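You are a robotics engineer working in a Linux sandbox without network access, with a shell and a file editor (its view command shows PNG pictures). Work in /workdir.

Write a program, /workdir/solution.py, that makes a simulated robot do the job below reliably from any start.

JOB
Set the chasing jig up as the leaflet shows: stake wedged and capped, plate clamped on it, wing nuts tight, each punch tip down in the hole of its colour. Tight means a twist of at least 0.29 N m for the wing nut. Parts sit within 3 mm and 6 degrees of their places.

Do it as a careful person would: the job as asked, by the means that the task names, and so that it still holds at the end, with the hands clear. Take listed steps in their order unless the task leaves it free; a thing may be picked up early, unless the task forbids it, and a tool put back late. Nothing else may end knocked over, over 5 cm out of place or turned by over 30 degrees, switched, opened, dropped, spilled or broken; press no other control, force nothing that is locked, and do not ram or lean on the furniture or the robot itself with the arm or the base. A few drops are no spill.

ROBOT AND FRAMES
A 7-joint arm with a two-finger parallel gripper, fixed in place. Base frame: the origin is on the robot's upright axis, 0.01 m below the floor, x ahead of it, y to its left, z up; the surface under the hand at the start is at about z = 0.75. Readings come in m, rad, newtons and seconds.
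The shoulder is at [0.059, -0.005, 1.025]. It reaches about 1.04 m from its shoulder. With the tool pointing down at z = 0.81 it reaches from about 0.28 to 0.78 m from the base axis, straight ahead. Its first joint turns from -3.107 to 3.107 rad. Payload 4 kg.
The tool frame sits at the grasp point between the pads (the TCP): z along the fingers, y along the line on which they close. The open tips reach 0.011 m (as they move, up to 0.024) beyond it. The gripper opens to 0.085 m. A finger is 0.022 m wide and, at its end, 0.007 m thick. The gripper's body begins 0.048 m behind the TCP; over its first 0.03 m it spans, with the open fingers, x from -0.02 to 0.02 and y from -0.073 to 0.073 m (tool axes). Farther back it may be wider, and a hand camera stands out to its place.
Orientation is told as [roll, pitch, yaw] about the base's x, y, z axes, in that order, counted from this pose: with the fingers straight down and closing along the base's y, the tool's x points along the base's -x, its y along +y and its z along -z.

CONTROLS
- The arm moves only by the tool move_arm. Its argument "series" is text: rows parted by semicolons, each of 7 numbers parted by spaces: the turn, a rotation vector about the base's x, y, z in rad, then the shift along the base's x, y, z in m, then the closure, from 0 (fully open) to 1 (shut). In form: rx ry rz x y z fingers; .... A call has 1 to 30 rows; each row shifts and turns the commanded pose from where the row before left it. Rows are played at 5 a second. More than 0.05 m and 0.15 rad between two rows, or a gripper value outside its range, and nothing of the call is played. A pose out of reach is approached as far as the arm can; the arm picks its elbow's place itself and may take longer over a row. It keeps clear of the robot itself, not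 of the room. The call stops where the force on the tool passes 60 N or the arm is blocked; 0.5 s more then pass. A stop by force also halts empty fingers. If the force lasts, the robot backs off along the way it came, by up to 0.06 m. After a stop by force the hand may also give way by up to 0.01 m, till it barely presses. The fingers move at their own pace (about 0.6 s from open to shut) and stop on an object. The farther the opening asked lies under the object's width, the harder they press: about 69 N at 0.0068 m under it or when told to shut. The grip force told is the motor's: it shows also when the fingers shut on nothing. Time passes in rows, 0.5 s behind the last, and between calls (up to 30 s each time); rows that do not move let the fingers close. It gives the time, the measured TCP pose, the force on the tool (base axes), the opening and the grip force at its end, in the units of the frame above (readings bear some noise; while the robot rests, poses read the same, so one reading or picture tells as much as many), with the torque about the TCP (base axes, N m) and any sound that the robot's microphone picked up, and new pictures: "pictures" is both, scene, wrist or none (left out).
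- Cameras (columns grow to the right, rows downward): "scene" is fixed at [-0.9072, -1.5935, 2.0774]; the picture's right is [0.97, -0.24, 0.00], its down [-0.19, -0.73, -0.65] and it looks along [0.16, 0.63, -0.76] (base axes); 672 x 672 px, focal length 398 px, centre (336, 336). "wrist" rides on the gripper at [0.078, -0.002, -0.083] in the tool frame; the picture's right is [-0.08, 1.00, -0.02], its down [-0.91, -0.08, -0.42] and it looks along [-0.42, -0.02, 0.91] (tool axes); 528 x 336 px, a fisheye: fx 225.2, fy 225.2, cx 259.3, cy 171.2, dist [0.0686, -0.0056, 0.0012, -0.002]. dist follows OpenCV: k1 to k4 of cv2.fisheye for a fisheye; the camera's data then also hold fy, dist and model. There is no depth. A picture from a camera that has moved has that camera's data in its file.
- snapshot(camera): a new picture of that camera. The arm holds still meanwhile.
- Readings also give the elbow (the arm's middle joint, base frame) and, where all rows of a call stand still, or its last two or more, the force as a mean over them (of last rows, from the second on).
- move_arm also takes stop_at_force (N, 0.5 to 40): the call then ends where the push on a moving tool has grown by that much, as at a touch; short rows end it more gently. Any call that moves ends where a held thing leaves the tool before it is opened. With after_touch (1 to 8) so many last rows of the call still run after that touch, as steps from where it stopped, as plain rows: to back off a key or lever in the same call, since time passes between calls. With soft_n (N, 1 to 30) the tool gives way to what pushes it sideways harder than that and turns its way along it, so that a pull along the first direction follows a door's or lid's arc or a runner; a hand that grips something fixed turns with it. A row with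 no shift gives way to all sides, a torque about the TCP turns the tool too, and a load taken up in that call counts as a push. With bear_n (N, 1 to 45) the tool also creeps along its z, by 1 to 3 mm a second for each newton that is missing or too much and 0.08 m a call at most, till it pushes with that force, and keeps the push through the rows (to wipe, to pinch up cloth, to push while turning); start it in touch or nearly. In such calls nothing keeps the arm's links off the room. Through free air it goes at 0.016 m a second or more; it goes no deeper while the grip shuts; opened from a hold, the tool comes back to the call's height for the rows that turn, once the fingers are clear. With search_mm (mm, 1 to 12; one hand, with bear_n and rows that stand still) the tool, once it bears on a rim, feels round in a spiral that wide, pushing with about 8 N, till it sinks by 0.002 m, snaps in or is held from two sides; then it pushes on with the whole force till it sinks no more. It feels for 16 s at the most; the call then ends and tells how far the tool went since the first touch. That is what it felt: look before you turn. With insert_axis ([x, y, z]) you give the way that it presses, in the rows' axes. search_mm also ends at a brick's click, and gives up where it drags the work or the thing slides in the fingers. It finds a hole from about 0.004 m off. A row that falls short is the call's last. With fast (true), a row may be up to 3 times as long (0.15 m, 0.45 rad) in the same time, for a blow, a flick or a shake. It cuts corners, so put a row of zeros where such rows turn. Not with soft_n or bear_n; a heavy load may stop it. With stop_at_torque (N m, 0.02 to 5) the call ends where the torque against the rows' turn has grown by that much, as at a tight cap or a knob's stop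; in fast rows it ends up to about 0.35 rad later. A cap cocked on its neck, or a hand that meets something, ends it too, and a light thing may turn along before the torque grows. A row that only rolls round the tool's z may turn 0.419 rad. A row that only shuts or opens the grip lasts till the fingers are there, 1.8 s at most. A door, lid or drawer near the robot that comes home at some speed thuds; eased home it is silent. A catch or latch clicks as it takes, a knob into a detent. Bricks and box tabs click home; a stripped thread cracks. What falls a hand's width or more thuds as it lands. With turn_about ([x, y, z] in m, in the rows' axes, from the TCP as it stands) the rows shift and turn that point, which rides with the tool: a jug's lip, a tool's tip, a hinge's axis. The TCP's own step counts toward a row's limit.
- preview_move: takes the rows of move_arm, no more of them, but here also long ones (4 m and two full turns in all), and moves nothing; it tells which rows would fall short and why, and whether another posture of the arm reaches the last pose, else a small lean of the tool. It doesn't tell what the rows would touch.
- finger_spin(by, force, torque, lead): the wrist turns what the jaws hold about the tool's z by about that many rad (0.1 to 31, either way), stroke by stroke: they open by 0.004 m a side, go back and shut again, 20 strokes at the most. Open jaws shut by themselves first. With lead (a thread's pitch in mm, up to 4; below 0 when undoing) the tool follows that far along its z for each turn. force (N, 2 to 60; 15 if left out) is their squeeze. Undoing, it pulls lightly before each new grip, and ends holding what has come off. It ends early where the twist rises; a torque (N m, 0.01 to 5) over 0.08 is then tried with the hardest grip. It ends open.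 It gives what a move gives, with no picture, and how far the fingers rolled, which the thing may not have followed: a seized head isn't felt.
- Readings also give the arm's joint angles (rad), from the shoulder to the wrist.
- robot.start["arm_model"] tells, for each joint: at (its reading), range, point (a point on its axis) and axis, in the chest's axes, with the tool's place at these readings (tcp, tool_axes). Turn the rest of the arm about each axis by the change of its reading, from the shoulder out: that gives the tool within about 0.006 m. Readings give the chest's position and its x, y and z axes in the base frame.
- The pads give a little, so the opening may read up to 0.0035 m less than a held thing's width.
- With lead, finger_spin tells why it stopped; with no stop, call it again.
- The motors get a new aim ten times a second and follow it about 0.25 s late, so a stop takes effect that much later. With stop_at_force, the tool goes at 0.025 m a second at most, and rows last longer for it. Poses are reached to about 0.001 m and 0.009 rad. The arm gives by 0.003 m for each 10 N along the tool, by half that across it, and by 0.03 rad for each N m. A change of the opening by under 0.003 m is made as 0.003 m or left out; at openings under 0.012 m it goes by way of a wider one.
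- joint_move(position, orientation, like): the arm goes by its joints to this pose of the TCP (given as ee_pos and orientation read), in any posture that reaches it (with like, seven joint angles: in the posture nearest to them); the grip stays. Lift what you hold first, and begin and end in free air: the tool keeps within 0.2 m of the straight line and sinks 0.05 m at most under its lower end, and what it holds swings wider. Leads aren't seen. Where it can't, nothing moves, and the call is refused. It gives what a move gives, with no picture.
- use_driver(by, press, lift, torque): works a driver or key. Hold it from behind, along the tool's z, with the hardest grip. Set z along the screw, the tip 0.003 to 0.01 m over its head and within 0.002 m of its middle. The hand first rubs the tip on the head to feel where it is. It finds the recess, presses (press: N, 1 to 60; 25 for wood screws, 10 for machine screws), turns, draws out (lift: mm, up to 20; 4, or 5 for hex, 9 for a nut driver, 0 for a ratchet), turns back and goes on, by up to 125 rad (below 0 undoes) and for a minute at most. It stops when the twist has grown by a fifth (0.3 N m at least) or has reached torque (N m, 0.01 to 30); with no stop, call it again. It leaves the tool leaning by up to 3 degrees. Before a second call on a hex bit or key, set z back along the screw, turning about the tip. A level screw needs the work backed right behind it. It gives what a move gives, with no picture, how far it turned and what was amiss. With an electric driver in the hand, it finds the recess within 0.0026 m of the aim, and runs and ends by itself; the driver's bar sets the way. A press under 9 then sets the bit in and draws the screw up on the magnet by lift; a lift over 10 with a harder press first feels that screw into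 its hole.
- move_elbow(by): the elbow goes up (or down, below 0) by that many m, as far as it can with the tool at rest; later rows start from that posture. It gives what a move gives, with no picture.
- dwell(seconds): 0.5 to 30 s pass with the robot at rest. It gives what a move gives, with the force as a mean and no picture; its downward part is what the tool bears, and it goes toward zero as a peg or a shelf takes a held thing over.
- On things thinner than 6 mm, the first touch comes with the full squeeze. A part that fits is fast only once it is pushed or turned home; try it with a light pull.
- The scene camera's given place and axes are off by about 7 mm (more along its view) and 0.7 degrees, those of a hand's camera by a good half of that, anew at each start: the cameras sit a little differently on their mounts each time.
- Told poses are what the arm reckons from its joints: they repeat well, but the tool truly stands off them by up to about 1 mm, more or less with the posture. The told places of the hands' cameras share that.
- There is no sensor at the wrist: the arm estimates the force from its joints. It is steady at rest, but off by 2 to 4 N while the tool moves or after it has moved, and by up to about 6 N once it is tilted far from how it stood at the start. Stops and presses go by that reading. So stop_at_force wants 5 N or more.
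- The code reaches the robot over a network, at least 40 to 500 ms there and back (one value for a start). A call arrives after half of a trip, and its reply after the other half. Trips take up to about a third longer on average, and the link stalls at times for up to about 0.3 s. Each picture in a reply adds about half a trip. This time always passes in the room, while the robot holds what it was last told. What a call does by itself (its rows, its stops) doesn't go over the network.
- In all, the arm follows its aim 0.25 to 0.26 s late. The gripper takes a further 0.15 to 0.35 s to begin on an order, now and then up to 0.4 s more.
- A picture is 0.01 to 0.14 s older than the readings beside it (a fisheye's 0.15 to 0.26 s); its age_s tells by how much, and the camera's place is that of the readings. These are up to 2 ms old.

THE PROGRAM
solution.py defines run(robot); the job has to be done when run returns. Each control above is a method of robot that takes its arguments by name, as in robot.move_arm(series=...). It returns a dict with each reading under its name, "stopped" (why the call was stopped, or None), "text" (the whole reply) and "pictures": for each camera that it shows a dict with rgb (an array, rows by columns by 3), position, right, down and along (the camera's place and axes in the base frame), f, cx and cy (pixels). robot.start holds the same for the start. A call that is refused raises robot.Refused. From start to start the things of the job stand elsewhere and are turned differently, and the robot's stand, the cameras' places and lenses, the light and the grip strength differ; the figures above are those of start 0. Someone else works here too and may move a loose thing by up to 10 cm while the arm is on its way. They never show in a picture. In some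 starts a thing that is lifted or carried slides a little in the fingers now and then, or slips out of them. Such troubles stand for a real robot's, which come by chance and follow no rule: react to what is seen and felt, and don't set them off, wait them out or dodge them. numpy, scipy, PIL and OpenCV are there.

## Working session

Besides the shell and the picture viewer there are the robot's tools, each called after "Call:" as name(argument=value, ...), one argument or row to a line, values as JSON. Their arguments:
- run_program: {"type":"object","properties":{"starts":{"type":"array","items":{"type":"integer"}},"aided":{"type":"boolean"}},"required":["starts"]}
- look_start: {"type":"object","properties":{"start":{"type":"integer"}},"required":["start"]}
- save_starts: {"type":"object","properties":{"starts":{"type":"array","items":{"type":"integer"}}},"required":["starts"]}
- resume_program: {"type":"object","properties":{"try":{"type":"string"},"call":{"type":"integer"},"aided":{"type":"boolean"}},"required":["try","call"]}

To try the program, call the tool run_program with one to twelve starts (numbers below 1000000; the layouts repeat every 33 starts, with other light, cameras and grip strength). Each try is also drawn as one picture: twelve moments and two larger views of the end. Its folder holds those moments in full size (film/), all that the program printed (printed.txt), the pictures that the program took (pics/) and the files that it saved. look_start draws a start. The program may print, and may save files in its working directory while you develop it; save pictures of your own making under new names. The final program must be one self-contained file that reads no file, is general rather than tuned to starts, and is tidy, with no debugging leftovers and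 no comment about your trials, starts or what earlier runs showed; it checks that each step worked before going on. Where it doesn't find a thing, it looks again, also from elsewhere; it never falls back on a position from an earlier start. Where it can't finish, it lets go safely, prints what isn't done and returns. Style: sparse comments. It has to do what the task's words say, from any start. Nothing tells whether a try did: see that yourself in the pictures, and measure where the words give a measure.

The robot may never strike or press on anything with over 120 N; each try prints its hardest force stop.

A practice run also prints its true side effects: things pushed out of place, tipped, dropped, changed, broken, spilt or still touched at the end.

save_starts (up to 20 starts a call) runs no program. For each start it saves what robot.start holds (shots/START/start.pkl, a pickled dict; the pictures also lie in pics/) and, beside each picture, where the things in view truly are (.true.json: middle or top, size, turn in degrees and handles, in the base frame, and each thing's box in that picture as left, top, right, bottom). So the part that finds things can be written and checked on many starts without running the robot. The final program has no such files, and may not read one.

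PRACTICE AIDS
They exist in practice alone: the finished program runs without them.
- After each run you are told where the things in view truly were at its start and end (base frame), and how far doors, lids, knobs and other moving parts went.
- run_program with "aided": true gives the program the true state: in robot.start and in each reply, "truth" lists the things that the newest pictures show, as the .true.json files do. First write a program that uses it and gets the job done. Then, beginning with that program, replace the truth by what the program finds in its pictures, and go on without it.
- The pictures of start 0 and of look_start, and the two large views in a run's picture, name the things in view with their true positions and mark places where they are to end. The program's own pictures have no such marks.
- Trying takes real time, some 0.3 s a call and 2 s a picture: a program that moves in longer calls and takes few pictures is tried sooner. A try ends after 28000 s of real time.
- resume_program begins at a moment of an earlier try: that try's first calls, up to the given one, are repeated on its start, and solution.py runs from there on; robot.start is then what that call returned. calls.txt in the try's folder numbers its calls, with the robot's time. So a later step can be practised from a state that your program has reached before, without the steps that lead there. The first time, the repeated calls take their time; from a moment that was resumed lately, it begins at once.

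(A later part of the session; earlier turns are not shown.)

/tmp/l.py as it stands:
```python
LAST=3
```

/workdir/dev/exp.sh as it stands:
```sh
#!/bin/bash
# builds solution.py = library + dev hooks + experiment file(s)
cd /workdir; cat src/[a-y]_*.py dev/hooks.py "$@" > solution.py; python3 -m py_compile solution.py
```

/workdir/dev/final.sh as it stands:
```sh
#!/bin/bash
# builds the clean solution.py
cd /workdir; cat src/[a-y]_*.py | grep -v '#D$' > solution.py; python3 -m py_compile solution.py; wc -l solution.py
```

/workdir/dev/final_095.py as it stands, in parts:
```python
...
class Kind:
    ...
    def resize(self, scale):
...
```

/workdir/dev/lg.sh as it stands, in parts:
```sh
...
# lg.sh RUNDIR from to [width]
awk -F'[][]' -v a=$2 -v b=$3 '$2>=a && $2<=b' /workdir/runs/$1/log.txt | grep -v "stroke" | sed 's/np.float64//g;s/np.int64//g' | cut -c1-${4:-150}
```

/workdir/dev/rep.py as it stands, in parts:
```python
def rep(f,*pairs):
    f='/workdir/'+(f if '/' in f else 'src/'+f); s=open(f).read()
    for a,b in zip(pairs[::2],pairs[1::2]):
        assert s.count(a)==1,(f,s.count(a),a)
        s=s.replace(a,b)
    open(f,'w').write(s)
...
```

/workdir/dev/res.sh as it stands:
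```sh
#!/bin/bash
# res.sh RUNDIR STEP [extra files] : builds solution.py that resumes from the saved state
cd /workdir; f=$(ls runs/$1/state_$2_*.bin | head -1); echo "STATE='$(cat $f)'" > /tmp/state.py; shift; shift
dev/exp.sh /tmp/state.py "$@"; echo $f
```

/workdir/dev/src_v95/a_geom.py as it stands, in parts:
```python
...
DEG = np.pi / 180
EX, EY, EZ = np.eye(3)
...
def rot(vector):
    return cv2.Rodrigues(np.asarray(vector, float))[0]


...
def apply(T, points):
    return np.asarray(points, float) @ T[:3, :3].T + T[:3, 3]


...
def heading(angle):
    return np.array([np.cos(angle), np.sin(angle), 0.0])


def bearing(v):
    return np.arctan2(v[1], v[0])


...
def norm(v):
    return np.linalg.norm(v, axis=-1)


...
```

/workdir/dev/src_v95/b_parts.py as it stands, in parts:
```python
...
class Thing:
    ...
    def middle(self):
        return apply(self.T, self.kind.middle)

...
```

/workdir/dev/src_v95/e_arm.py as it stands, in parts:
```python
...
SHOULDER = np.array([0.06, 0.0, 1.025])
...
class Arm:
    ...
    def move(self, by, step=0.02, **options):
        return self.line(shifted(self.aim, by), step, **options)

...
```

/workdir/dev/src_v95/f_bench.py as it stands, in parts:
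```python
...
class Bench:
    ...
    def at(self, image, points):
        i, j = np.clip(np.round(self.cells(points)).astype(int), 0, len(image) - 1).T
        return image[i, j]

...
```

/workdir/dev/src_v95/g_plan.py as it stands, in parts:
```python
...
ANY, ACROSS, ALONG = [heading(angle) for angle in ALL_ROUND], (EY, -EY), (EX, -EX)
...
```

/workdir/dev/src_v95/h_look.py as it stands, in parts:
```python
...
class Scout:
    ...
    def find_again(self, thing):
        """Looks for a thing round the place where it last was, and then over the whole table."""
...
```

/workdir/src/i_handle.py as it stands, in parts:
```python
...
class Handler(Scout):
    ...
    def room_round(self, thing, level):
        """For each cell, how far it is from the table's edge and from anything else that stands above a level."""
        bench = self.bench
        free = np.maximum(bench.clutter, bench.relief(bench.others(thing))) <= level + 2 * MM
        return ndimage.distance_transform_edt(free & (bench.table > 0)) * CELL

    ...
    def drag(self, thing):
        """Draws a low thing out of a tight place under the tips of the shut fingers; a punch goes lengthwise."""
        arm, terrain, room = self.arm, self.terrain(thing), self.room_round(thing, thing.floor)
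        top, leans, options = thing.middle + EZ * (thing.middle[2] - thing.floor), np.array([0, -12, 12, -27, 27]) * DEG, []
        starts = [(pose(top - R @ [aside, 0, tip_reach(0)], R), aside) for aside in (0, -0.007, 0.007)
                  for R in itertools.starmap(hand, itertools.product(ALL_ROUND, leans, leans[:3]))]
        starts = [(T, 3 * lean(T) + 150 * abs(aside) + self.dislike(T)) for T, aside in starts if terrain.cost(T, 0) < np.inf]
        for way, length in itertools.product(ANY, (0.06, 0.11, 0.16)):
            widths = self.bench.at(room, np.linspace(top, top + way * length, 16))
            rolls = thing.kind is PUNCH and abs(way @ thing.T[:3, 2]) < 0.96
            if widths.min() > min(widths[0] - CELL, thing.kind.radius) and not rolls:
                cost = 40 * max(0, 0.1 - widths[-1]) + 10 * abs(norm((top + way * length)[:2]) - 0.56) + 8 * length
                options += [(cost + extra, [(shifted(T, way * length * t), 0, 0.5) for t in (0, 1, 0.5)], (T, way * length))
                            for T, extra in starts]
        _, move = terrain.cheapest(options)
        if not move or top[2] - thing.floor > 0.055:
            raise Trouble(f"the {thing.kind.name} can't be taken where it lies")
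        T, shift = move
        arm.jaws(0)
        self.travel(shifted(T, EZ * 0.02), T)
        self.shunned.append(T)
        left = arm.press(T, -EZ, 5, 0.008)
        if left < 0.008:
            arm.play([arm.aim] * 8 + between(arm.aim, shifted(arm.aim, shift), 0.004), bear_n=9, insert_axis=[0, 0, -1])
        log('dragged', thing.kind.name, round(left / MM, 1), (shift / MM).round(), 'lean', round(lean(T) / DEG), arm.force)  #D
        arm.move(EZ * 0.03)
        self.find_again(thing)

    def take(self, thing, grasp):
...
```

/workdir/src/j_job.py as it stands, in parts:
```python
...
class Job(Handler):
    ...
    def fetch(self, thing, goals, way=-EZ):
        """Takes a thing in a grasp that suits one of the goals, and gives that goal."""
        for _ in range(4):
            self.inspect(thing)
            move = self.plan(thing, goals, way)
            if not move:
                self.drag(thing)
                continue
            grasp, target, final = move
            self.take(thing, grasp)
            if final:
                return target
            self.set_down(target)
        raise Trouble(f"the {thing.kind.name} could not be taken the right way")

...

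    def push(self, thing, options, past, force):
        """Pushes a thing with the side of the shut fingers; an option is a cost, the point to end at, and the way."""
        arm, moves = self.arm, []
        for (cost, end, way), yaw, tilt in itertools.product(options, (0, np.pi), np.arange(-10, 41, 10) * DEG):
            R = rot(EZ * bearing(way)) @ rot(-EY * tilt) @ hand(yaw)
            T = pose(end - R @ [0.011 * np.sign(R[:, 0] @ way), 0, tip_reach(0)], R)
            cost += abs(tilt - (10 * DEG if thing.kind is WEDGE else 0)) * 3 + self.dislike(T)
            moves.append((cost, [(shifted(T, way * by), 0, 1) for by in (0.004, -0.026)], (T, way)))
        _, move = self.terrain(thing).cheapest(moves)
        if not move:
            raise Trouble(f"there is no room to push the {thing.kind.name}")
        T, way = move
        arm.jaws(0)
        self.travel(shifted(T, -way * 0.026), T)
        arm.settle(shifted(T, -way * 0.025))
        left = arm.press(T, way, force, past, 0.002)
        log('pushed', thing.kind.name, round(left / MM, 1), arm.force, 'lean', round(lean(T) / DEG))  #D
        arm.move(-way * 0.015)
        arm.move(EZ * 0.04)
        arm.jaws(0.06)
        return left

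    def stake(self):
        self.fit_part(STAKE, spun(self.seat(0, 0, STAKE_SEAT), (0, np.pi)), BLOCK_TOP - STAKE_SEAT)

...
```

View /workdir/pics/m.png

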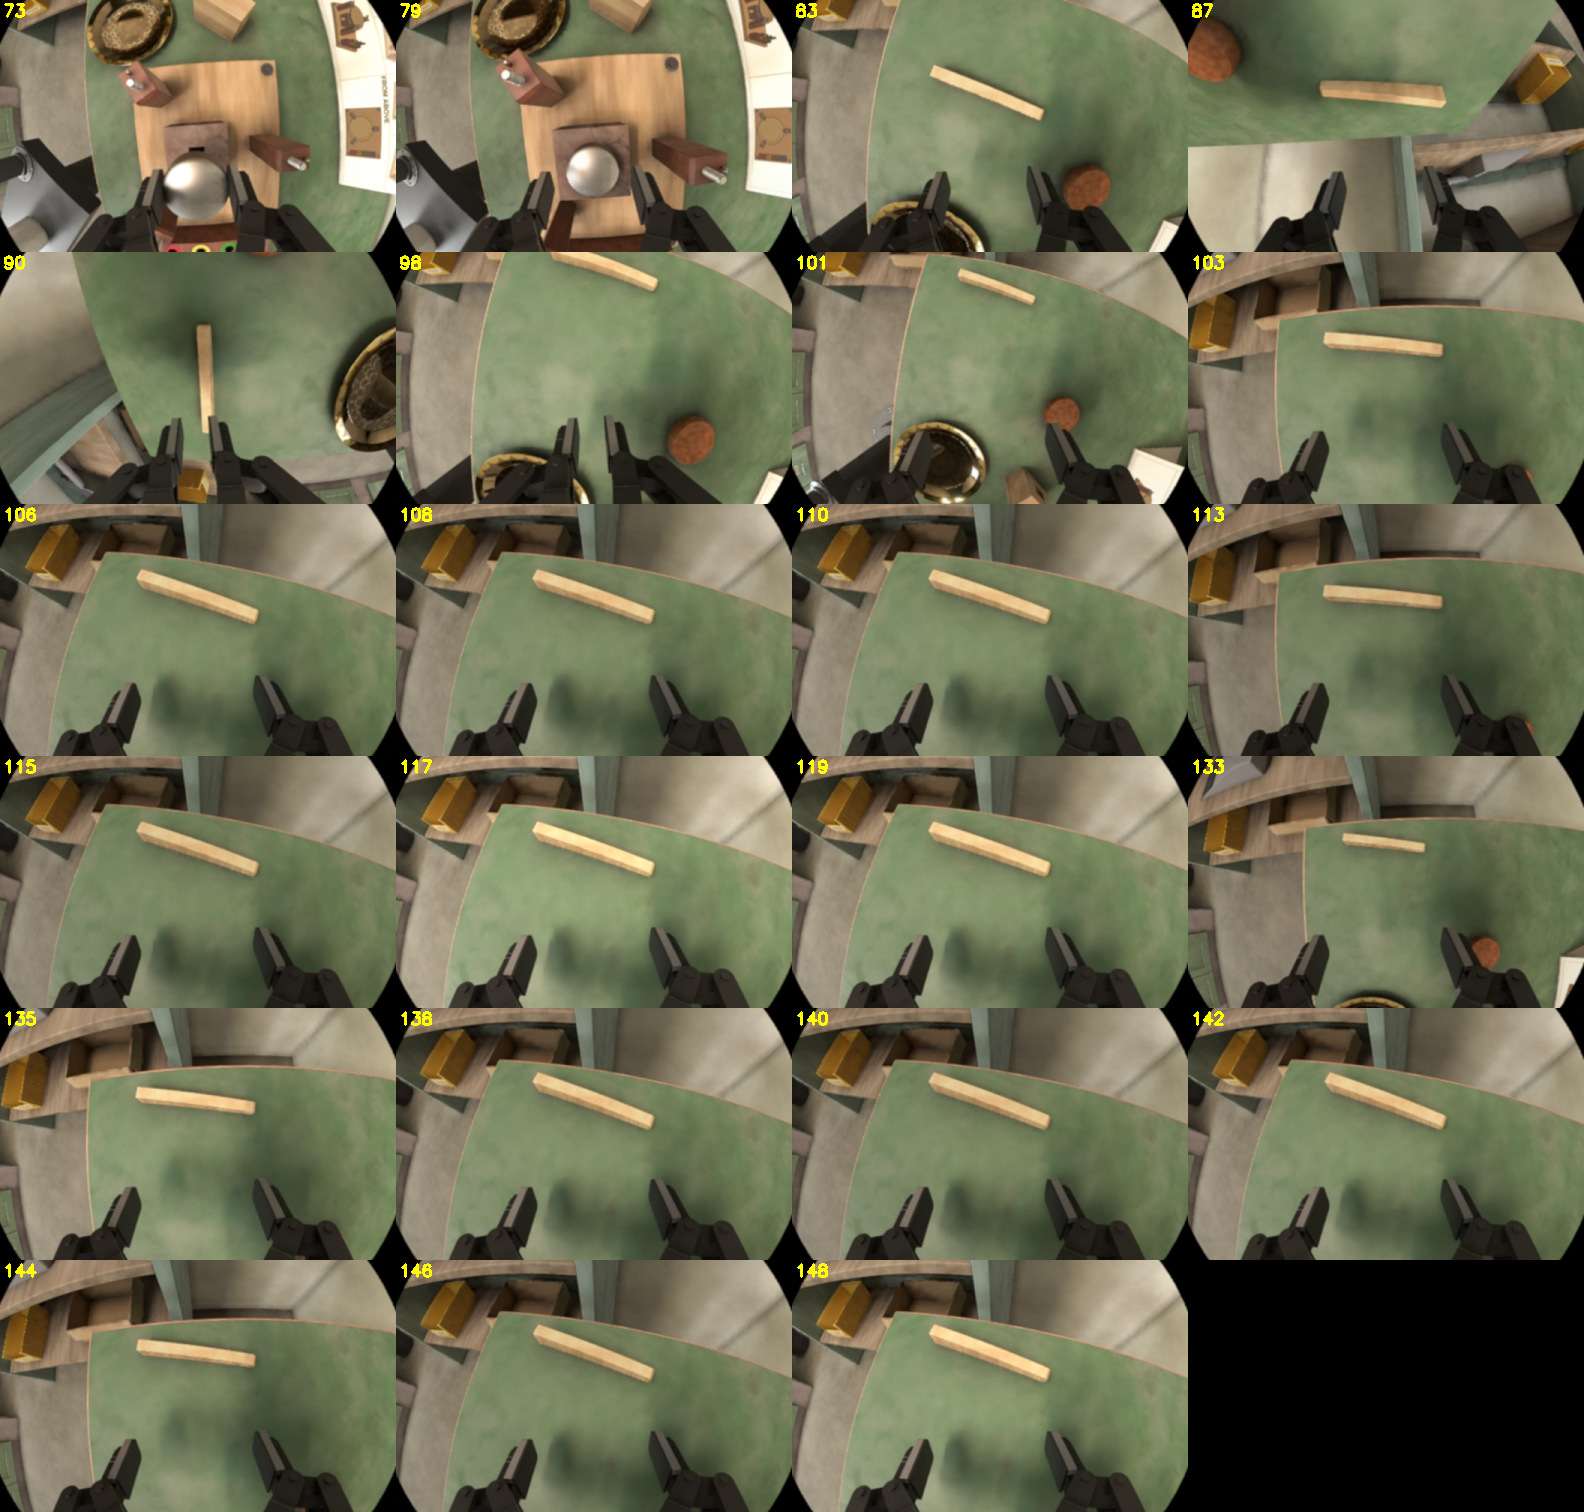

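View /workdir/pics/m2.png

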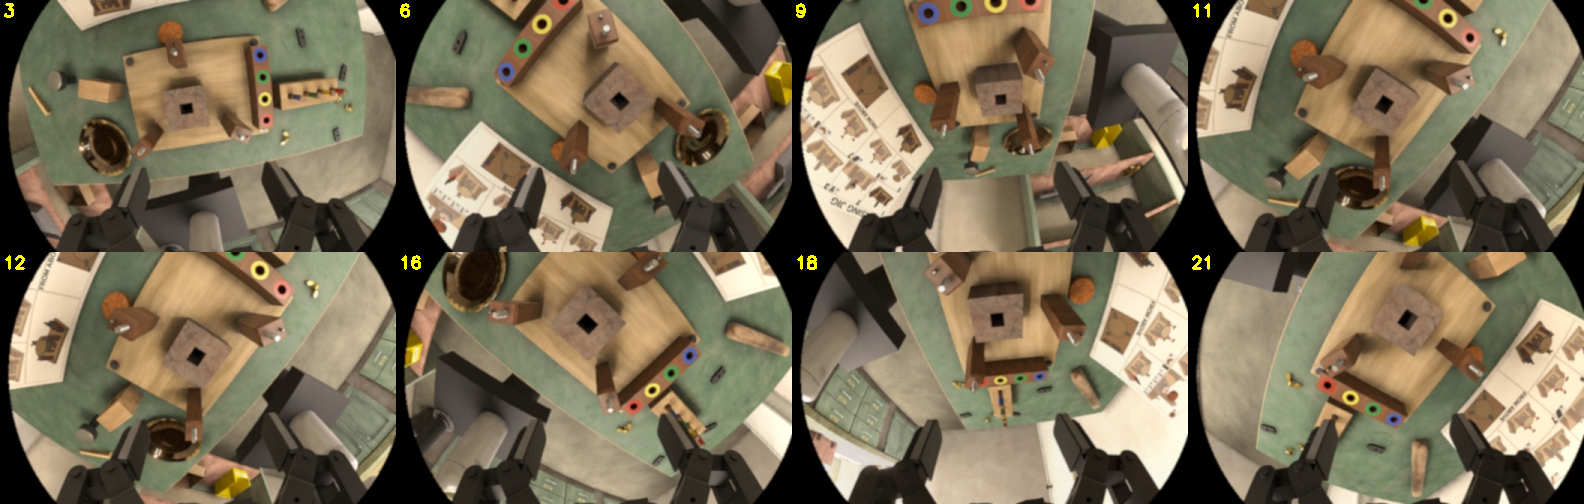

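```bash
cd /workdir && cat runs/095_start3112/pics/090_wrist.json; echo; cat runs/095_start3112/pics/098_wrist.json; echo; head -3 runs/095_start3112/calls.txt; sed -n 55,90p runs/095_start3112/calls.txt | tr '\n' ';'; sed -n '1,/^class Arm/p' src/e_arm.py
```

```text
{"position": [-0.021, 0.7727, 0.9167], "right": [0.4715, -0.8404, -0.2671], "down": [-0.7223, -0.5418, 0.4297], "along": [-0.5059, -0.0097, -0.8626], "f": 231.8, "cx": 261.5, "cy": 171.9, "fy": 231.8, "dist": [0.0993, -0.0183, 0.0004, 0.0002], "model": "fisheye", "age_s": 0.175}
{"position": [-0.0829, 0.7504, 0.9319], "right": [0.5645, 0.8253, -0.0182], "down": [0.823, -0.5611, 0.0892], "along": [0.0635, -0.0654, -0.9958], "f": 231.8, "cx": 261.5, "cy": 171.9, "fy": 231.8, "dist": [0.0993, -0.0183, 0.0004, 0.0002], "model": "fisheye", "age_s": 0.18}
1 8.2 s joint_move
2 9.0 s move_arm
3 16.6 s joint_move
55 153.7 s move_arm;56 154.5 s move_arm;57 155.8 s move_arm;58 160.3 s move_arm;59 162.3 s move_arm;60 163.6 s move_arm;61 164.4 s move_arm;62 165.5 s move_arm;63 168.6 s joint_move;64 170.2 s move_arm;65 171.0 s move_arm;66 181.5 s joint_move;67 182.3 s move_arm;68 187.3 s move_arm;69 190.5 s joint_move;70 191.3 s move_arm;71 194.6 s move_arm;72 196.3 s move_arm;73 197.5 s move_arm;74 198.7 s move_arm;75 206.3 s joint_move;76 207.1 s move_arm;77 209.1 s move_arm;78 210.6 s joint_move;79 211.4 s move_arm;80 216.9 s joint_move;81 217.7 s move_arm;82 221.2 s joint_move;83 222.0 s move_arm;84 223.1 s joint_move;85 223.9 s move_arm;86 225.0 s joint_move;87 225.8 s move_arm;88 229.8 s joint_move;89 230.7 s move_arm;90 234.2 s joint_move;

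# ---------------------------------------------------------------- arm

SHOULDER = np.array([0.06, 0.0, 1.025])
UPPER_ARM, FOREARM, WRIST = 0.4208, 0.3143, 0.3095
OPEN = 0.085


class Trouble(Exception):
    """A step did not work."""


class Gone(Trouble):
    """A thing is not where it was."""

    def __init__(self, thing):
        super().__init__(f"the {thing.kind.name} is not where it was")
        self.thing = thing


def wrist_of(T):
    return T[:3, 3] - T[:3, 2] * WRIST - SHOULDER


def overreach(T):
    """How far the wrist is beyond the distance at which the shoulder still lifts with ease."""
    return max(0.0, norm(wrist_of(T)[:2]) - 0.63)


def wrist_turn(T):
    """Roughly the angle of the last joint."""
    return wrap(bearing(T[:3, 1]) - bearing(T[:3, 3]) + np.pi / 2)


def angle_about(a, b, axis):
    return np.arctan2((np.cross(a, b) * axis).sum(-1), (a * b).sum(-1))


def postures(T):
    """Strain and joint angles for a tool pose, at each swivel of the elbow. From 100 on it can't be taken."""
    w, z = wrist_of(T), T[:3, 2]
    d, swivel, side = norm(w), np.arange(-48, 49, 6) * DEG, unit(np.cross(EZ, w))
    lift = np.arccos(np.clip((UPPER_ARM ** 2 + d ** 2 - FOREARM ** 2) / (2 * UPPER_ARM * d), -1, 0.999))
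    out = np.cos(swivel)[:, None] * np.cross(w / d, side) + np.sin(swivel)[:, None] * side
    upper = np.cos(lift) * w / d + np.sin(lift) * out
    fore = unit(w - upper * UPPER_ARM)
    ahead = np.where(upper[:, :2] @ w[:2] < 0, -1, 1)
    axis2, axis4, axis6 = unit(np.cross(EZ, upper)) * ahead[:, None], unit(np.cross(upper, fore)), unit(np.cross(fore, z))
    q = np.c_[bearing(upper.T * ahead), ahead * np.arccos(upper[:, 2]), -angle_about(axis2, axis4, upper),
              angle_about(upper, fore, axis4), -angle_about(axis4, axis6, fore), angle_about(fore, z, axis6),
              -angle_about(axis6, -T[:3, 1], z)]
    near = np.c_[(q[:, 5] - 1.7) / 0.27, (0.6 - q[:, 5]) / 0.3, (np.abs(q[:, 6]) - 2.55) / 0.4,
                 (np.abs(q[:, 4]) - 1.5) / 0.7, (np.abs(q[:, 0]) - 1.45) / 0.4]
    beyond = (near.max(axis=1) > 1) | (not 0.262 < d < 0.728 or norm(w[:2]) < 0.2)
    return swivel ** 2 * 2 + (np.maximum(near, 0) ** 2).sum(1) + max(0, (d - 0.68) / 0.05) ** 2 + 100 * beyond, q


def strain(T):
    least = postures(T)[0].min()
    return least if least < 100 else np.inf


def posture(T, *later):
    """Joint angles for a pose, with the elbow where it also suits the poses that follow."""
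    strains, joints = postures(T)
    return joints[np.argmin(strains + sum(postures(other)[0] for other in later))]


def posture_like(T, joints):
    return min(postures(T)[1], key=lambda q: norm(q - joints))


def tool_at(q):
    T = pose(SHOULDER)
    for turn, bend, length in ((q[0], q[1], UPPER_ARM), (-q[2], q[3], FOREARM), (-q[4], q[5], WRIST)):
        T = T @ pose(R=rot(EZ * turn) @ rot(EY * bend)) @ pose(EZ * length)
    return T @ flat(ORIGIN, np.pi - q[6])


def level_way(a, b):
    """Postures between two others that keep the tool on an even arc round the base, as far as the joints allow."""
    start, end = tool_at(a)[:3, 3], tool_at(b)[:3, 3]
    turn = EZ * wrap(bearing(end) - bearing(start))
    for t in (0.25, 0.5, 0.75):
        q = a + t * (b - a)
        T = pose(rot(turn * t) @ (start + t * (rot(-turn) @ end - start)), tool_at(q)[:3, :3])
        near = [other for cost, other in zip(*postures(T)) if cost < 100 and norm(other - q) < 1]
        yield min(near, key=lambda other: norm(other - q), default=q)


def raised(T, height):
    """The pose lifted to at least a height, and drawn in as far as the reach then demands."""
    limit, T = max(0.71, norm(wrist_of(T))), shifted(T, EZ * max(0.0, height - T[2, 3]))
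    w = wrist_of(T)
    return shifted(T, heading(bearing(w)) * min(0.0, np.sqrt(max(limit ** 2 - w[2] ** 2, 0.0)) - norm(w[:2])))


def above(T, height):
    """The pose lifted to a height, or as near to it as the arm can still hold the tool that way."""
    lifts = (raised(T, z) for z in np.arange(height, T[2, 3], -0.02))
    return next((high for high in lifts if np.isfinite(strain(high))), T)


def between(A, B, step=0.045, turn=0.14):
    shift, vector = B[:3, 3] - A[:3, 3], rotvec(B[:3, :3] @ A[:3, :3].T)
    n = int(max(1, np.ceil(norm(shift) / step), np.ceil(norm(vector) / turn)))
    return [pose(A[:3, 3] + shift * t, rot(vector * t) @ A[:3, :3]) for t in np.arange(1, n + 1) / n]


def series(start, poses, closure):
    rows = []
    for A, B in zip([start] + poses, poses):
        row = np.r_[rotvec(B[:3, :3] @ A[:3, :3].T), B[:3, 3] - A[:3, 3], closure]
        rows.append(" ".join(f"{v:.6f}" for v in row))
    return "; ".join(rows)


class Arm:
```

```bash
cd /workdir && cat > solution.py <<'E'
def run(robot):
    print(robot.start["text"][:420])
    r = robot.snapshot(camera="wrist")
    print([t for t in r["truth"] if "wedge" in t["name"]])
E
```

```text
(no output)
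```

Call:
resume_program(
  try="095_start3112",
  call=71,
  aided=true,
)

```text
start 3112: the program ran to its end; ended at 195 s after 1 calls; force stops 0; side effects: none; picture: runs/096_start3112/film.png
truly, at the start (base frame, m): round steel stake middle [0.271, 0.698, 0.787], turned -107.0 degrees; pale wedge middle [-0.105, 0.763, 0.76], turned -56.0 degrees; fish scale plate middle [0.012, 0.581, 0.759], turned 127.0 degrees; clamp dog middle [0.547, 0.433, 0.755], turned 65.0 degrees; clamp dog middle [0.418, 0.211, 0.755], turned -133.0 degrees; clamp dog middle [0.5, 0.095, 0.755], turned 57.0 degrees; red banded punch middle [0.468, 0.371, 0.803], turned -23.0 degrees; yellow banded punch middle [0.504, 0.348, 0.803], turned -2.0 degrees; green banded punch middle [0.54, 0.326, 0.803], turned -133.0 degrees; blue banded punch middle [0.577, 0.303, 0.803], turned 179.0 degrees; wing nut middle [0.402, 0.321, 0.758], turned 73.0 degrees; wing nut middle [0.322, 0.297, 0.758], turned 38.0 degrees; wing nut middle [0.237, 0.297, 0.758], turned 27.0 degrees; punch stand middle [0.522, 0.337, 0.775], turned -32.0 degrees
truly, at the end (base frame, m): round steel stake middle [0.243, 0.493, 0.819], turned -46.0 degrees; pale wedge middle [-0.171, 0.825, 0.76], turned -54.0 degrees; leather cap middle [0.052, 0.798, 0.759], turned 67.0 degrees; fish scale plate middle [0.012, 0.581, 0.759], turned 127.0 degrees; clamp dog middle [0.418, 0.211, 0.755], turned -133.0 degrees; clamp dog middle [0.5, 0.095, 0.755], turned 57.0 degrees; red banded punch middle [0.468, 0.371, 0.803], turned -23.0 degrees; yellow banded punch middle [0.504, 0.348, 0.803], turned -2.0 degrees; green banded punch middle [0.54, 0.326, 0.803], turned -133.0 degrees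; blue banded punch middle [0.577, 0.303, 0.803], turned 179.0 degrees; stake keeper middle [0.137, 0.681, 0.789], turned 3.0 degrees
time: 194.6
ee_pos: [-0.1082, 0.7548, 0.7809]
orientation: [-0.281, -0.002, -2.555]
ft_force: [-0.9, 1.1, -0.9]
torque: [-0.2, -0.07, 0.2]
finger_gap: 0.0199
grip_force: 0.1
joint angles: [1.693, 1.222, -0.187, 0.66, 0.072, 1.009, -1.178]
elbow: [0.018, 0.3928, 1.17]
joints allow a turn about the tool's z of: [2.094, -4.538]
chest position: [-0.0, -0.0, 1.0248]
chest axes: [[1.0, 0.0, 0.0], [0.0, 1.0, 0.0], [0.0, 0.0
[{'name': 'pale wedge', 'centre': [-0.171, 0.825, 0.76], 'size': [0.012, 0.122, 0.02], 'yaw': -54.0, 'tilt': 0, 'foot_top_z': [0.75, 0.77]}]
```

Call:
resume_program(
  try="095_start3112",
  call=72,
  aided=true,
)

```text
start 3112: the program ran to its end; ended at 196 s after 1 calls; force stops 0; side effects: none; picture: runs/097_start3112/film.png
truly, at the start (base frame, m): round steel stake middle [0.271, 0.698, 0.787], turned -107.0 degrees; pale wedge middle [-0.105, 0.763, 0.76], turned -56.0 degrees; fish scale plate middle [0.012, 0.581, 0.759], turned 127.0 degrees; clamp dog middle [0.547, 0.433, 0.755], turned 65.0 degrees; clamp dog middle [0.418, 0.211, 0.755], turned -133.0 degrees; clamp dog middle [0.5, 0.095, 0.755], turned 57.0 degrees; red banded punch middle [0.468, 0.371, 0.803], turned -23.0 degrees; yellow banded punch middle [0.504, 0.348, 0.803], turned -2.0 degrees; green banded punch middle [0.54, 0.326, 0.803], turned -133.0 degrees; blue banded punch middle [0.577, 0.303, 0.803], turned 179.0 degrees; wing nut middle [0.402, 0.321, 0.758], turned 73.0 degrees; wing nut middle [0.322, 0.297, 0.758], turned 38.0 degrees; wing nut middle [0.237, 0.297, 0.758], turned 27.0 degrees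; punch stand middle [0.522, 0.337, 0.775], turned -32.0 degrees
truly, at the end (base frame, m): round steel stake middle [0.243, 0.493, 0.819], turned -46.0 degrees; pale wedge middle [-0.171, 0.825, 0.76], turned -54.0 degrees; leather cap middle [0.052, 0.798, 0.759], turned 67.0 degrees; fish scale plate middle [0.012, 0.581, 0.759], turned 127.0 degrees; clamp dog middle [0.418, 0.211, 0.755], turned -133.0 degrees; clamp dog middle [0.5, 0.095, 0.755], turned 57.0 degrees; red banded punch middle [0.468, 0.371, 0.803], turned -23.0 degrees; yellow banded punch middle [0.504, 0.348, 0.803], turned -2.0 degrees; green banded punch middle [0.54, 0.326, 0.803], turned -133.0 degrees; blue banded punch middle [0.577, 0.303, 0.803], turned 179.0 degrees; stake keeper middle [0.137, 0.681, 0.789], turned 3.0 degrees
time: 196.3
ee_pos: [-0.108, 0.7548, 0.7809]
orientation: [-0.281, -0.002, -2.555]
ft_force: [-0.7, 1.1, -0.8]
mean force: [-0.86, 1.12, -0.94]
torque: [-0.21, -0.05, 0.2]
finger_gap: 0.0
grip_force: 31.3
joint angles: [1.691, 1.222, -0.187, 0.66, 0.072, 1.009, -1.178]
elbow: [0.018, 0.393, 1.17]
joints allow a turn about the tool's z of: [2.094, -4.538]
chest position: [-0.0, -0.0, 1.0248]
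chest axes: [[1.0, 0.0, 0.
[{'name': 'pale wedge', 'centre': [-0.171, 0.825, 0.76], 'size': [0.012, 0.122, 0.02], 'yaw': -54.0, 'tilt': 0, 'foot_top_z': [0.75, 0.77]}]
```

```bash
cd /workdir && cp dev/final_095.py solution.py; ls runs/09[67]*/pics; python3 -c "
import cv2,glob,numpy as np
f=[sorted(glob.glob(d+'/pics/*wrist.png'))[-1] for d in sorted(glob.glob('runs/09[67]_*'))]
cv2.imwrite('pics/m.png',np.hstack([cv2.resize(cv2.imread(x),None,fx=1.5,fy=1.5) for x in f]))"
```

```text
runs/096_start3112/pics:
094_wrist.json
094_wrist.png

runs/097_start3112/pics:
096_wrist.json
096_wrist.png
```

View /workdir/pics/m.png

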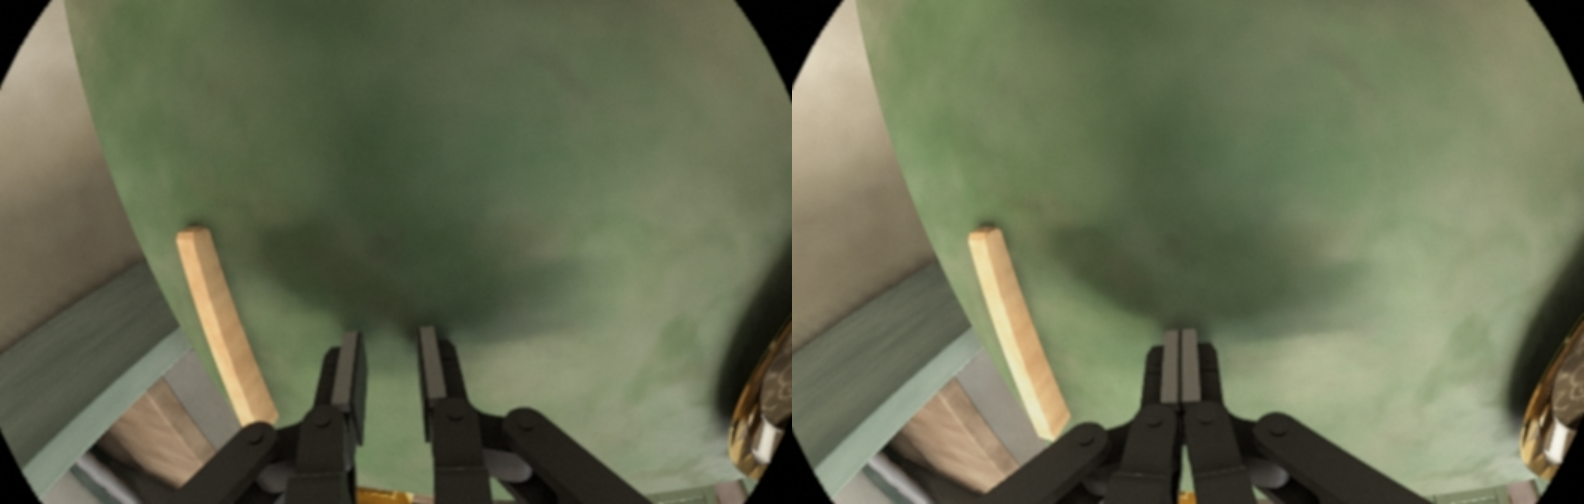

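```bash
cd /workdir && cat > /tmp/e.py <<'E'
exec(open('/workdir/dev/rep.py').read())
rep('j_job.py',
"""            if not move:
                self.drag(thing)
                continue
""","""            if not move:
                (self.rake if norm((thing.middle - SHOULDER)[:2]) > 0.78 else self.drag)(thing)
                self.find_again(thing)
                continue
""",
"""    def push(self, thing, options, past, force):""","""    def push(self, thing, options, past, force, tilts=range(-10, 41, 10)):""",
"""(0, np.pi), np.arange(-10, 41, 10) * DEG):
            R = rot(EZ * bearing(way))""","""(0, np.pi), np.multiply(tilts, DEG)):
            R = rot(EZ * bearing(way))""",
"""for by in (0.004, -0.026)]""","""for by in (max(past, 0.004), -0.026)]""",
"""    def stake(self):
""","""    def rake(self, thing):
        \"\"\"Pulls in a thing that lies too far out, with the shut fingers behind it.\"\"\"
        hull, room, options = apply(thing.T, thing.kind.hull), self.room_round(thing, thing.floor), []
        for way in ANY:
            inward, back = way @ heading(bearing(SHOULDER - thing.middle)), ((thing.middle - hull) @ way).max()
            if inward > 0.5 and all(self.bench.at(room, hull + way * by).min() > 0.004 for by in (0.04, 0.075)):
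                behind = np.r_[thing.middle[:2], thing.floor + 0.005] - way * back
                options.append((50 * back - 3 * inward, behind, way))
        self.push(thing, options, 0.05, 9, (-30, -40, -50))

    def stake(self):
""")
rep('i_handle.py',
"""        arm.move(EZ * 0.03)
        self.find_again(thing)
""","""        arm.move(EZ * 0.03)
""")
E
python3 /tmp/e.py; echo "LAST=5" > /tmp/l.py; dev/exp.sh /tmp/l.py
```

```text
(no output)
```

Call:
run_program(
  starts=[3112],
  aided=true,
)

```text
start 3112: the program ran to its end; ended at 295 s after 127 calls; force stops 0; side effects: none; picture: runs/098_start3112/film.png
truly, at the start (base frame, m): round steel stake middle [0.271, 0.698, 0.787], turned -107.0 degrees; pale wedge middle [-0.105, 0.763, 0.76], turned -56.0 degrees; fish scale plate middle [0.012, 0.581, 0.759], turned 127.0 degrees; clamp dog middle [0.547, 0.433, 0.755], turned 65.0 degrees; clamp dog middle [0.418, 0.211, 0.755], turned -133.0 degrees; clamp dog middle [0.5, 0.095, 0.755], turned 57.0 degrees; red banded punch middle [0.468, 0.371, 0.803], turned -23.0 degrees; yellow banded punch middle [0.504, 0.348, 0.803], turned -2.0 degrees; green banded punch middle [0.54, 0.326, 0.803], turned -133.0 degrees; blue banded punch middle [0.577, 0.303, 0.803], turned 179.0 degrees; wing nut middle [0.402, 0.321, 0.758], turned 73.0 degrees; wing nut middle [0.322, 0.297, 0.758], turned 38.0 degrees; wing nut middle [0.237, 0.297, 0.758], turned 27.0 degrees; punch stand middle [0.522, 0.337, 0.775], turned -32.0 degrees
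truly, at the end (base frame, m): round steel stake middle [0.242, 0.493, 0.819], turned -47.0 degrees; pale wedge middle [0.229, 0.48, 0.804], turned -47.0 degrees; leather cap middle [0.052, 0.798, 0.759], turned 67.0 degrees; fish scale plate middle [0.012, 0.581, 0.759], turned 127.0 degrees; clamp dog middle [0.547, 0.433, 0.755], turned 65.0 degrees; clamp dog middle [0.418, 0.211, 0.755], turned -133.0 degrees; clamp dog middle [0.5, 0.095, 0.755], turned 57.0 degrees; red banded punch middle [0.468, 0.371, 0.803], turned -23.0 degrees; yellow banded punch middle [0.504, 0.348, 0.803], turned -2.0 degrees; green banded punch middle [0.54, 0.326, 0.803], turned -133.0 degrees; blue banded punch middle [0.577, 0.303, 0.803], turned 179.0 degrees; wing nut middle [0.402, 0.321, 0.758], turned 73.0 degrees; wing nut middle [0.322, 0.297, 0.758], turned 38.0 degrees; wing nut middle [0.237, 0.297, 0.758], turned 27.0 degrees; punch stand middle [0.522, 0.337, 0.775], turned -32.0 degrees; stake keeper middle [0.137, 0.681, 0.789], turned 3.0 degrees
The chasing jig is set up.
```

```bash
cd /workdir && grep -v propped $(ls -d runs/*_start3112 | tail -1)/log.txt | sed -n '/feed the wedge/,$p' | sed 's/np.float64//g' | cut -c1-150 | head -70
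```

```text
[62] ===== 3 feed the wedge t 165.0 cpu 77
[66] sighted wedge 0.04 1.12 rest 0/0 0 | err [-0.7 -0.6 -0.2] yaw -0.4 tilt 0 
[68]   alike [('rest 0/0', (1.17)), ('rest 90/90', (0.98)), ('rest 0/0', (0.91))]
[68]   slant rest 0/0 | err [-1.1 -0.5 -0.1] yaw -0.3 tilt 0 
[68] plan wedge inf
[68]   detour righted 7.18
[71] hover wedge 1.2 [ 0.4 -0.5  0. ] | err [-0.7 -1.1 -0.1] yaw -0.3 tilt 0 
[74] gripped wedge 1.6 39.9 lean 16
[75] ref [-0.2 -0.1  0. ] | err [-0.9 -1.   4.1] yaw -0.9 tilt 0 
[83] reseat wedge 1.41 1.58 [ 0.1  0.4 -2.4] [ 0.   1.3 -0. ] | err [-1.4  1.3  3.6] yaw -0.8 tilt 15  gap 1.6
[85] set down 5.1
[89] sighted wedge 0.04 1.01 rest 0/0 0 | err [-0.7  1.  -0.2] yaw 0.2 tilt 0 
[91]   alike [('rest 0/0', (1.07)), ('rest 90/90', (0.85)), ('rest 0/0', (0.84))]
[91]   slant rest 0/0 | err [-0.4  1.2 -0.1] yaw 0.0 tilt 0 
[91] plan wedge 0.4
[96] hover wedge 1.01 [-0.2 -0.5  0. ] | err [-0.6  0.7 -0.1] yaw 0.2 tilt 0 
[99] gripped wedge -0.1 40.4 lean 0
[100] ref [ 0.2  0.1 -0. ] | err [-0.6  0.8 -0.3] yaw -0.1 tilt 0 
[108] reseat wedge 1.71 1.75 [-0.8 -0.7 -1.9] [-0.1 -0.9  0. ] | err [-0.8 -0.6 -0.1] yaw 0.6 tilt 0  gap 0.0
[108] jig shift [-0.1  0.   0. ] 0.88
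[111] pressed -3.6 [2.9 2.3 0. ] [-0.8  0.9  0. ]
[113] ===== 4 drive the wedge t 267.7 cpu 84
[119] pushed wedge -1.2 [-4.1 -3.   1.2] lean 10
[123] confirm wedge 0.79 [0.4 0.2 0. ] | err [-0.9 -0.5 -0.1] yaw 0.6 tilt 1 
[124] ===== end t 290.3
[127] END stake | err [-0.2 -0.4 -0.1] yaw 0.6 tilt 0 
[127] END wedge | err [-0.9 -0.5 -0.1] yaw 0.6 tilt 1 
```

```bash
cd /workdir && dev/res.sh 098_start3112 03 /tmp/l.py
```

```text
runs/098_start3112/state_03_62.bin
```

Call:
resume_program(
  try="095_start3112",
  call=74,
  aided=true,
)

```text
start 3112: the program ran to its end; ended at 474 s after 119 calls; force stops 0; side effects: none; picture: runs/099_start3112/film.png
truly, at the start (base frame, m): round steel stake middle [0.271, 0.698, 0.787], turned -107.0 degrees; pale wedge middle [-0.105, 0.763, 0.76], turned -56.0 degrees; fish scale plate middle [0.012, 0.581, 0.759], turned 127.0 degrees; clamp dog middle [0.547, 0.433, 0.755], turned 65.0 degrees; clamp dog middle [0.418, 0.211, 0.755], turned -133.0 degrees; clamp dog middle [0.5, 0.095, 0.755], turned 57.0 degrees; red banded punch middle [0.468, 0.371, 0.803], turned -23.0 degrees; yellow banded punch middle [0.504, 0.348, 0.803], turned -2.0 degrees; green banded punch middle [0.54, 0.326, 0.803], turned -133.0 degrees; blue banded punch middle [0.577, 0.303, 0.803], turned 179.0 degrees; wing nut middle [0.402, 0.321, 0.758], turned 73.0 degrees; wing nut middle [0.322, 0.297, 0.758], turned 38.0 degrees; wing nut middle [0.237, 0.297, 0.758], turned 27.0 degrees; punch stand middle [0.522, 0.337, 0.775], turned -32.0 degrees
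truly, at the end (base frame, m): round steel stake middle [0.243, 0.493, 0.819], turned -46.0 degrees; pale wedge middle [0.229, 0.48, 0.804], turned -47.0 degrees; leather cap middle [0.052, 0.798, 0.759], turned 67.0 degrees; fish scale plate middle [0.012, 0.581, 0.759], turned 127.0 degrees; clamp dog middle [0.547, 0.433, 0.755], turned 65.0 degrees; clamp dog middle [0.418, 0.211, 0.755], turned -133.0 degrees; clamp dog middle [0.5, 0.095, 0.755], turned 57.0 degrees; red banded punch middle [0.468, 0.371, 0.803], turned -23.0 degrees; yellow banded punch middle [0.504, 0.348, 0.803], turned -2.0 degrees; green banded punch middle [0.54, 0.326, 0.803], turned -133.0 degrees; blue banded punch middle [0.577, 0.303, 0.803], turned 179.0 degrees; wing nut middle [0.402, 0.321, 0.758], turned 73.0 degrees; wing nut middle [0.322, 0.297, 0.758], turned 38.0 degrees; wing nut middle [0.237, 0.297, 0.758], turned 27.0 degrees; punch stand middle [0.522, 0.337, 0.775], turned -32.0 degrees; stake keeper middle [0.137, 0.681, 0.789], turned 3.0 degrees
The chasing jig is set up.
```

Call:
resume_program(
  try="095_start3112",
  call=106,
  aided=true,
)

```text
start 3112: the program ran to its end; ended at 556 s after 120 calls; force stops 0; side effects: none; picture: runs/100_start3112/film.png
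truly, at the start (base frame, m): round steel stake middle [0.271, 0.698, 0.787], turned -107.0 degrees; pale wedge middle [-0.105, 0.763, 0.76], turned -56.0 degrees; fish scale plate middle [0.012, 0.581, 0.759], turned 127.0 degrees; clamp dog middle [0.547, 0.433, 0.755], turned 65.0 degrees; clamp dog middle [0.418, 0.211, 0.755], turned -133.0 degrees; clamp dog middle [0.5, 0.095, 0.755], turned 57.0 degrees; red banded punch middle [0.468, 0.371, 0.803], turned -23.0 degrees; yellow banded punch middle [0.504, 0.348, 0.803], turned -2.0 degrees; green banded punch middle [0.54, 0.326, 0.803], turned -133.0 degrees; blue banded punch middle [0.577, 0.303, 0.803], turned 179.0 degrees; wing nut middle [0.402, 0.321, 0.758], turned 73.0 degrees; wing nut middle [0.322, 0.297, 0.758], turned 38.0 degrees; wing nut middle [0.237, 0.297, 0.758], turned 27.0 degrees; punch stand middle [0.522, 0.337, 0.775], turned -32.0 degrees
truly, at the end (base frame, m): round steel stake middle [0.243, 0.493, 0.819], turned -46.0 degrees; pale wedge middle [0.23, 0.48, 0.804], turned -46.0 degrees; leather cap middle [0.052, 0.798, 0.759], turned 67.0 degrees; fish scale plate middle [0.012, 0.581, 0.759], turned 127.0 degrees; clamp dog middle [0.547, 0.433, 0.755], turned 65.0 degrees; clamp dog middle [0.418, 0.211, 0.755], turned -133.0 degrees; clamp dog middle [0.5, 0.095, 0.755], turned 57.0 degrees; red banded punch middle [0.468, 0.371, 0.803], turned -23.0 degrees; yellow banded punch middle [0.504, 0.348, 0.803], turned -2.0 degrees; green banded punch middle [0.54, 0.326, 0.803], turned -133.0 degrees; blue banded punch middle [0.577, 0.303, 0.803], turned 179.0 degrees; wing nut middle [0.402, 0.321, 0.758], turned 73.0 degrees; wing nut middle [0.322, 0.297, 0.758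], turned 38.0 degrees; wing nut middle [0.237, 0.297, 0.758], turned 27.0 degrees; punch stand middle [0.522, 0.337, 0.775], turned -32.0 degrees; stake keeper middle [0.137, 0.681, 0.789], turned 3.0 degrees
The chasing jig is set up.
```

```bash
cd /workdir && for r in 099 100; do grep -v -E "propped|alike|sighted" runs/${r}_start3112/log.txt | sed 's/np.float64//g' | cut -c1-120 | head -36; echo; done
```

```text
[0] ===== 3 feed the wedge t 198.7 cpu 1
[2] TROUBLE the wedge is not where it was
[21] shear -0.031
[21]   slant rest 0/0 | err [-1.  -0.5 -0.1] yaw -0.3 tilt 0 
[21] plan wedge inf
[28] pushed wedge -49.1 [-1.3  3.9  1. ] lean 50
[54] shear -0.014
[54]   slant rest 0/0 | err [-1.  -0.3  0.2] yaw -0.1 tilt 0 
[54] plan wedge inf
[54]   detour righted 8.12
[57] hover wedge 1.19 [ 0.3 -0.5  0. ] | err [-0.7 -0.8  0.2] yaw -0.1 tilt 0 
[60] gripped wedge 0.4 39.8 lean 16
[61] ref [ 0.3 -0.3  0.1] | err [ 0.3 -1.6  3.6] yaw 0.2 tilt 19 
[69] reseat wedge 1.84 1.87 [ 0.2  0.  -1.8] [-0.   1.5  0.2] | err [-1.2  1.   3.6] yaw 0.9 tilt 2  gap 0.4
[71] set down 4.2
[84] shear -0.011
[84]   slant rest 0/0 | err [-0.1  0.1  0.1] yaw -0.5 tilt 0 
[84] plan wedge 0.41
[88] hover wedge 0.98 [-0.1  0.2  0. ] | err [-0.2  0.4  0.1] yaw -0.3 tilt 0 
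[90] gripped wedge -0.1 39.6 lean 0
[91] ref [-0.2  0.1 -0. ] | err [-0.3  0.3  0.3] yaw -0.2 tilt 0 
[99] reseat wedge 1.69 1.75 [-0.7 -1.  -2.7] [-0.1 -1.1  0.2] | err [-0.9 -0.3  0.6] yaw 0.5 tilt 0  gap 0.0
[99] jig shift [-0.1 -0.1  0. ] 0.89
[102] pressed -1.6 [1.  1.2 0.4] [-0.7  0.3  0.5]
[104] ===== 4 drive the wedge t 446.7 cpu 22
[110] pushed wedge -1.1 [-3.8 -2.4  1.4] lean 10
[114] confirm wedge 0.79 [0.8 0.1 0. ] | err [-0.9 -0.5 -0.1] yaw 0.6 tilt 0 
[115] ===== end t 468.9
[118] END stake | err [-1.2 -0.4 -0.1] yaw -0.4 tilt 0 
[118] END wedge | err [-0.9 -0.5 -0.1] yaw 0.6 tilt 0 

[0] ===== 3 feed the wedge t 281.6 cpu 1
[2] TROUBLE the wedge is not where it was
[21] shear 0.035
[21]   slant rest 176/0 | err [-1.  -0.3 -4.9] yaw 0.0 tilt 0 
[21] plan wedge inf
[28] pushed wedge -49.8 [-1.7  3.   1.5] lean 50
[54] shear 0.008
[54]   slant rest 0/0 | err [-0.8 -0.2  0. ] yaw 0.0 tilt 0 
[54] plan wedge inf
[54]   detour righted 8.45
[58] hover wedge 1.2 [0.1 0.1 0. ] | err [-0.7 -0.1  0. ] yaw -0.1 tilt 0 
[61] gripped wedge 0.4 40.1 lean 16
[62] ref [ 0.1  1.2 -0.3] | err [ 0.4 -1.5  3.5] yaw -0.4 tilt 18 
[70] reseat wedge 1.86 1.89 [ 0.1  0.3 -1.3] [-0.   1.2 -0.2] | err [-1.   0.2  3.3] yaw -0.8 tilt 1  gap -0.1
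[72] set down 3.3
[85] shear -0.007
[85]   slant rest 0/0 | err [-0.2  0.2  0.3] yaw -0.3 tilt 0 
[85] plan wedge 0.4
[89] hover wedge 0.98 [-0.   0.2  0. ] | err [-0.2  0.5  0.3] yaw -0.2 tilt 0 
[92] gripped wedge -0.1 39.7 lean 0
[93] ref [ 0.   0.1 -0. ] | err [-0.3  0.4  0.3] yaw -0.1 tilt 0 
[101] reseat wedge 1.72 1.71 [-0.6 -1.4 -2.5] [-0.1 -1.3  0.4] | err [-0.6  0.1  0.9] yaw 0.8 tilt 0  gap 0.0
[101] jig shift [-0.  -0.2  0. ] 0.91
[104] pressed -0.3 [ 0.1  0.3 -0. ] [-1.   2.2 -1.1]
[106] ===== 4 drive the wedge t 527.9 cpu 23
[112] pushed wedge -0.9 [-4.3 -2.5  1.1] lean 10
[116] confirm wedge 0.79 [0.3 0.8 0. ] | err [-1.9 -0.5 -0.1] yaw -0.4 tilt 1 
[117] ===== end t 550.7
[120] END stake | err [-1.2 -0.4 -0.1] yaw -0.4 tilt 0 
[120] END wedge | err [-1.9 -0.5 -0.1] yaw -0.4 tilt 1 
```

```bash
cd /workdir && echo "LAST=5" > /tmp/l.py && dev/res.sh 098_start3112 03 /tmp/l.py && tail -2 runs/095_start3112/calls.txt
```

```text
runs/098_start3112/state_03_62.bin
523 1527.7 s move_arm
524 1528.5 s move_arm
```

Call:
resume_program(
  try="095_start3112",
  call=520,
  aided=true,
)

```text
start 3112: the program ran to its end; ended at 2008 s after 220 calls; force stops 0; side effects: none; picture: runs/101_start3112/film.png
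truly, at the start (base frame, m): round steel stake middle [0.271, 0.698, 0.787], turned -107.0 degrees; pale wedge middle [-0.105, 0.763, 0.76], turned -56.0 degrees; fish scale plate middle [0.012, 0.581, 0.759], turned 127.0 degrees; clamp dog middle [0.547, 0.433, 0.755], turned 65.0 degrees; clamp dog middle [0.418, 0.211, 0.755], turned -133.0 degrees; clamp dog middle [0.5, 0.095, 0.755], turned 57.0 degrees; red banded punch middle [0.468, 0.371, 0.803], turned -23.0 degrees; yellow banded punch middle [0.504, 0.348, 0.803], turned -2.0 degrees; green banded punch middle [0.54, 0.326, 0.803], turned -133.0 degrees; blue banded punch middle [0.577, 0.303, 0.803], turned 179.0 degrees; wing nut middle [0.402, 0.321, 0.758], turned 73.0 degrees; wing nut middle [0.322, 0.297, 0.758], turned 38.0 degrees; wing nut middle [0.237, 0.297, 0.758], turned 27.0 degrees; punch stand middle [0.522, 0.337, 0.775], turned -32.0 degrees
truly, at the end (base frame, m): round steel stake middle [0.243, 0.493, 0.819], turned -46.0 degrees; pale wedge middle [0.23, 0.48, 0.804], turned -47.0 degrees; leather cap middle [0.052, 0.798, 0.759], turned 67.0 degrees; fish scale plate middle [0.012, 0.581, 0.759], turned 127.0 degrees; clamp dog middle [0.547, 0.433, 0.755], turned 65.0 degrees; clamp dog middle [0.418, 0.211, 0.755], turned -133.0 degrees; clamp dog middle [0.5, 0.095, 0.755], turned 57.0 degrees; red banded punch middle [0.468, 0.371, 0.803], turned -23.0 degrees; yellow banded punch middle [0.504, 0.348, 0.803], turned -2.0 degrees; green banded punch middle [0.54, 0.326, 0.803], turned -133.0 degrees; blue banded punch middle [0.577, 0.303, 0.803], turned 179.0 degrees; wing nut middle [0.402, 0.321, 0.758], turned 73.0 degrees; wing nut middle [0.322, 0.297, 0.758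], turned 38.0 degrees; wing nut middle [0.237, 0.297, 0.758], turned 27.0 degrees; punch stand middle [0.522, 0.337, 0.775], turned -32.0 degrees; stake keeper middle [0.137, 0.681, 0.789], turned 3.0 degrees
The chasing jig is set up.
```

```bash
cd /workdir && grep -E "=====|TROUBLE|pushed|slant|detour|END" $(ls -d runs/*_start3112 | tail -1)/log.txt | cut -c1-110 | head -40
```

```text
[0] ===== 3 feed the wedge t 1505.5 cpu 1
[2] TROUBLE the wedge is not where it was
[25]   slant rest 90/90 | err [-0.8 -0.9  0. ] yaw -17.6 tilt 90 
[32] pushed wedge -49.9 [-2.3  3.6  1.5] lean 50
[54]   slant rest 90/90 | err [-0.1 -0.8  0. ] yaw 0.2 tilt 90 
[61] pushed wedge -50.0 [-2.2  2.6  2.6] lean 40
[87]   slant rest 90/90 | err [-0.3 -0.6  0. ] yaw -0.1 tilt 90 
[87]   detour laid 8.93
[119]   slant rest 90/90 | err [0.  0.8 0.1] yaw 0.0 tilt 90 
[119]   detour stood 8.44
[139] TROUBLE the wedge could not be taken the right way
[154]   slant rest 90/180 | err [ 0.   0.5 -0.2] yaw -1.7 tilt 90 
[154]   detour righted 4.12
[185]   slant rest 0/0 | err [-0.6  1.2  0.1] yaw -0.0 tilt 0 
[206] ===== 4 drive the wedge t 1980.9 cpu 41
[212] pushed wedge -1.3 [-5.7 -4.2  0.8] lean 10
[217] ===== end t 2003.3
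[220] END stake | err [-1.2 -0.4 -0.1] yaw -0.4 tilt 0 
[220] END wedge | err [-1.9 -0.5 -0.1] yaw 0.6 tilt 1 
```

```bash
cd /workdir && dev/final.sh; grep -c "#D" solution.py; grep -n -E "[^.]log\(|truth|pickle|open\(" solution.py | head -3; cp solution.py dev/final_102.py; cp -r src dev/src_v102
```

```text
2064 solution.py
0
```

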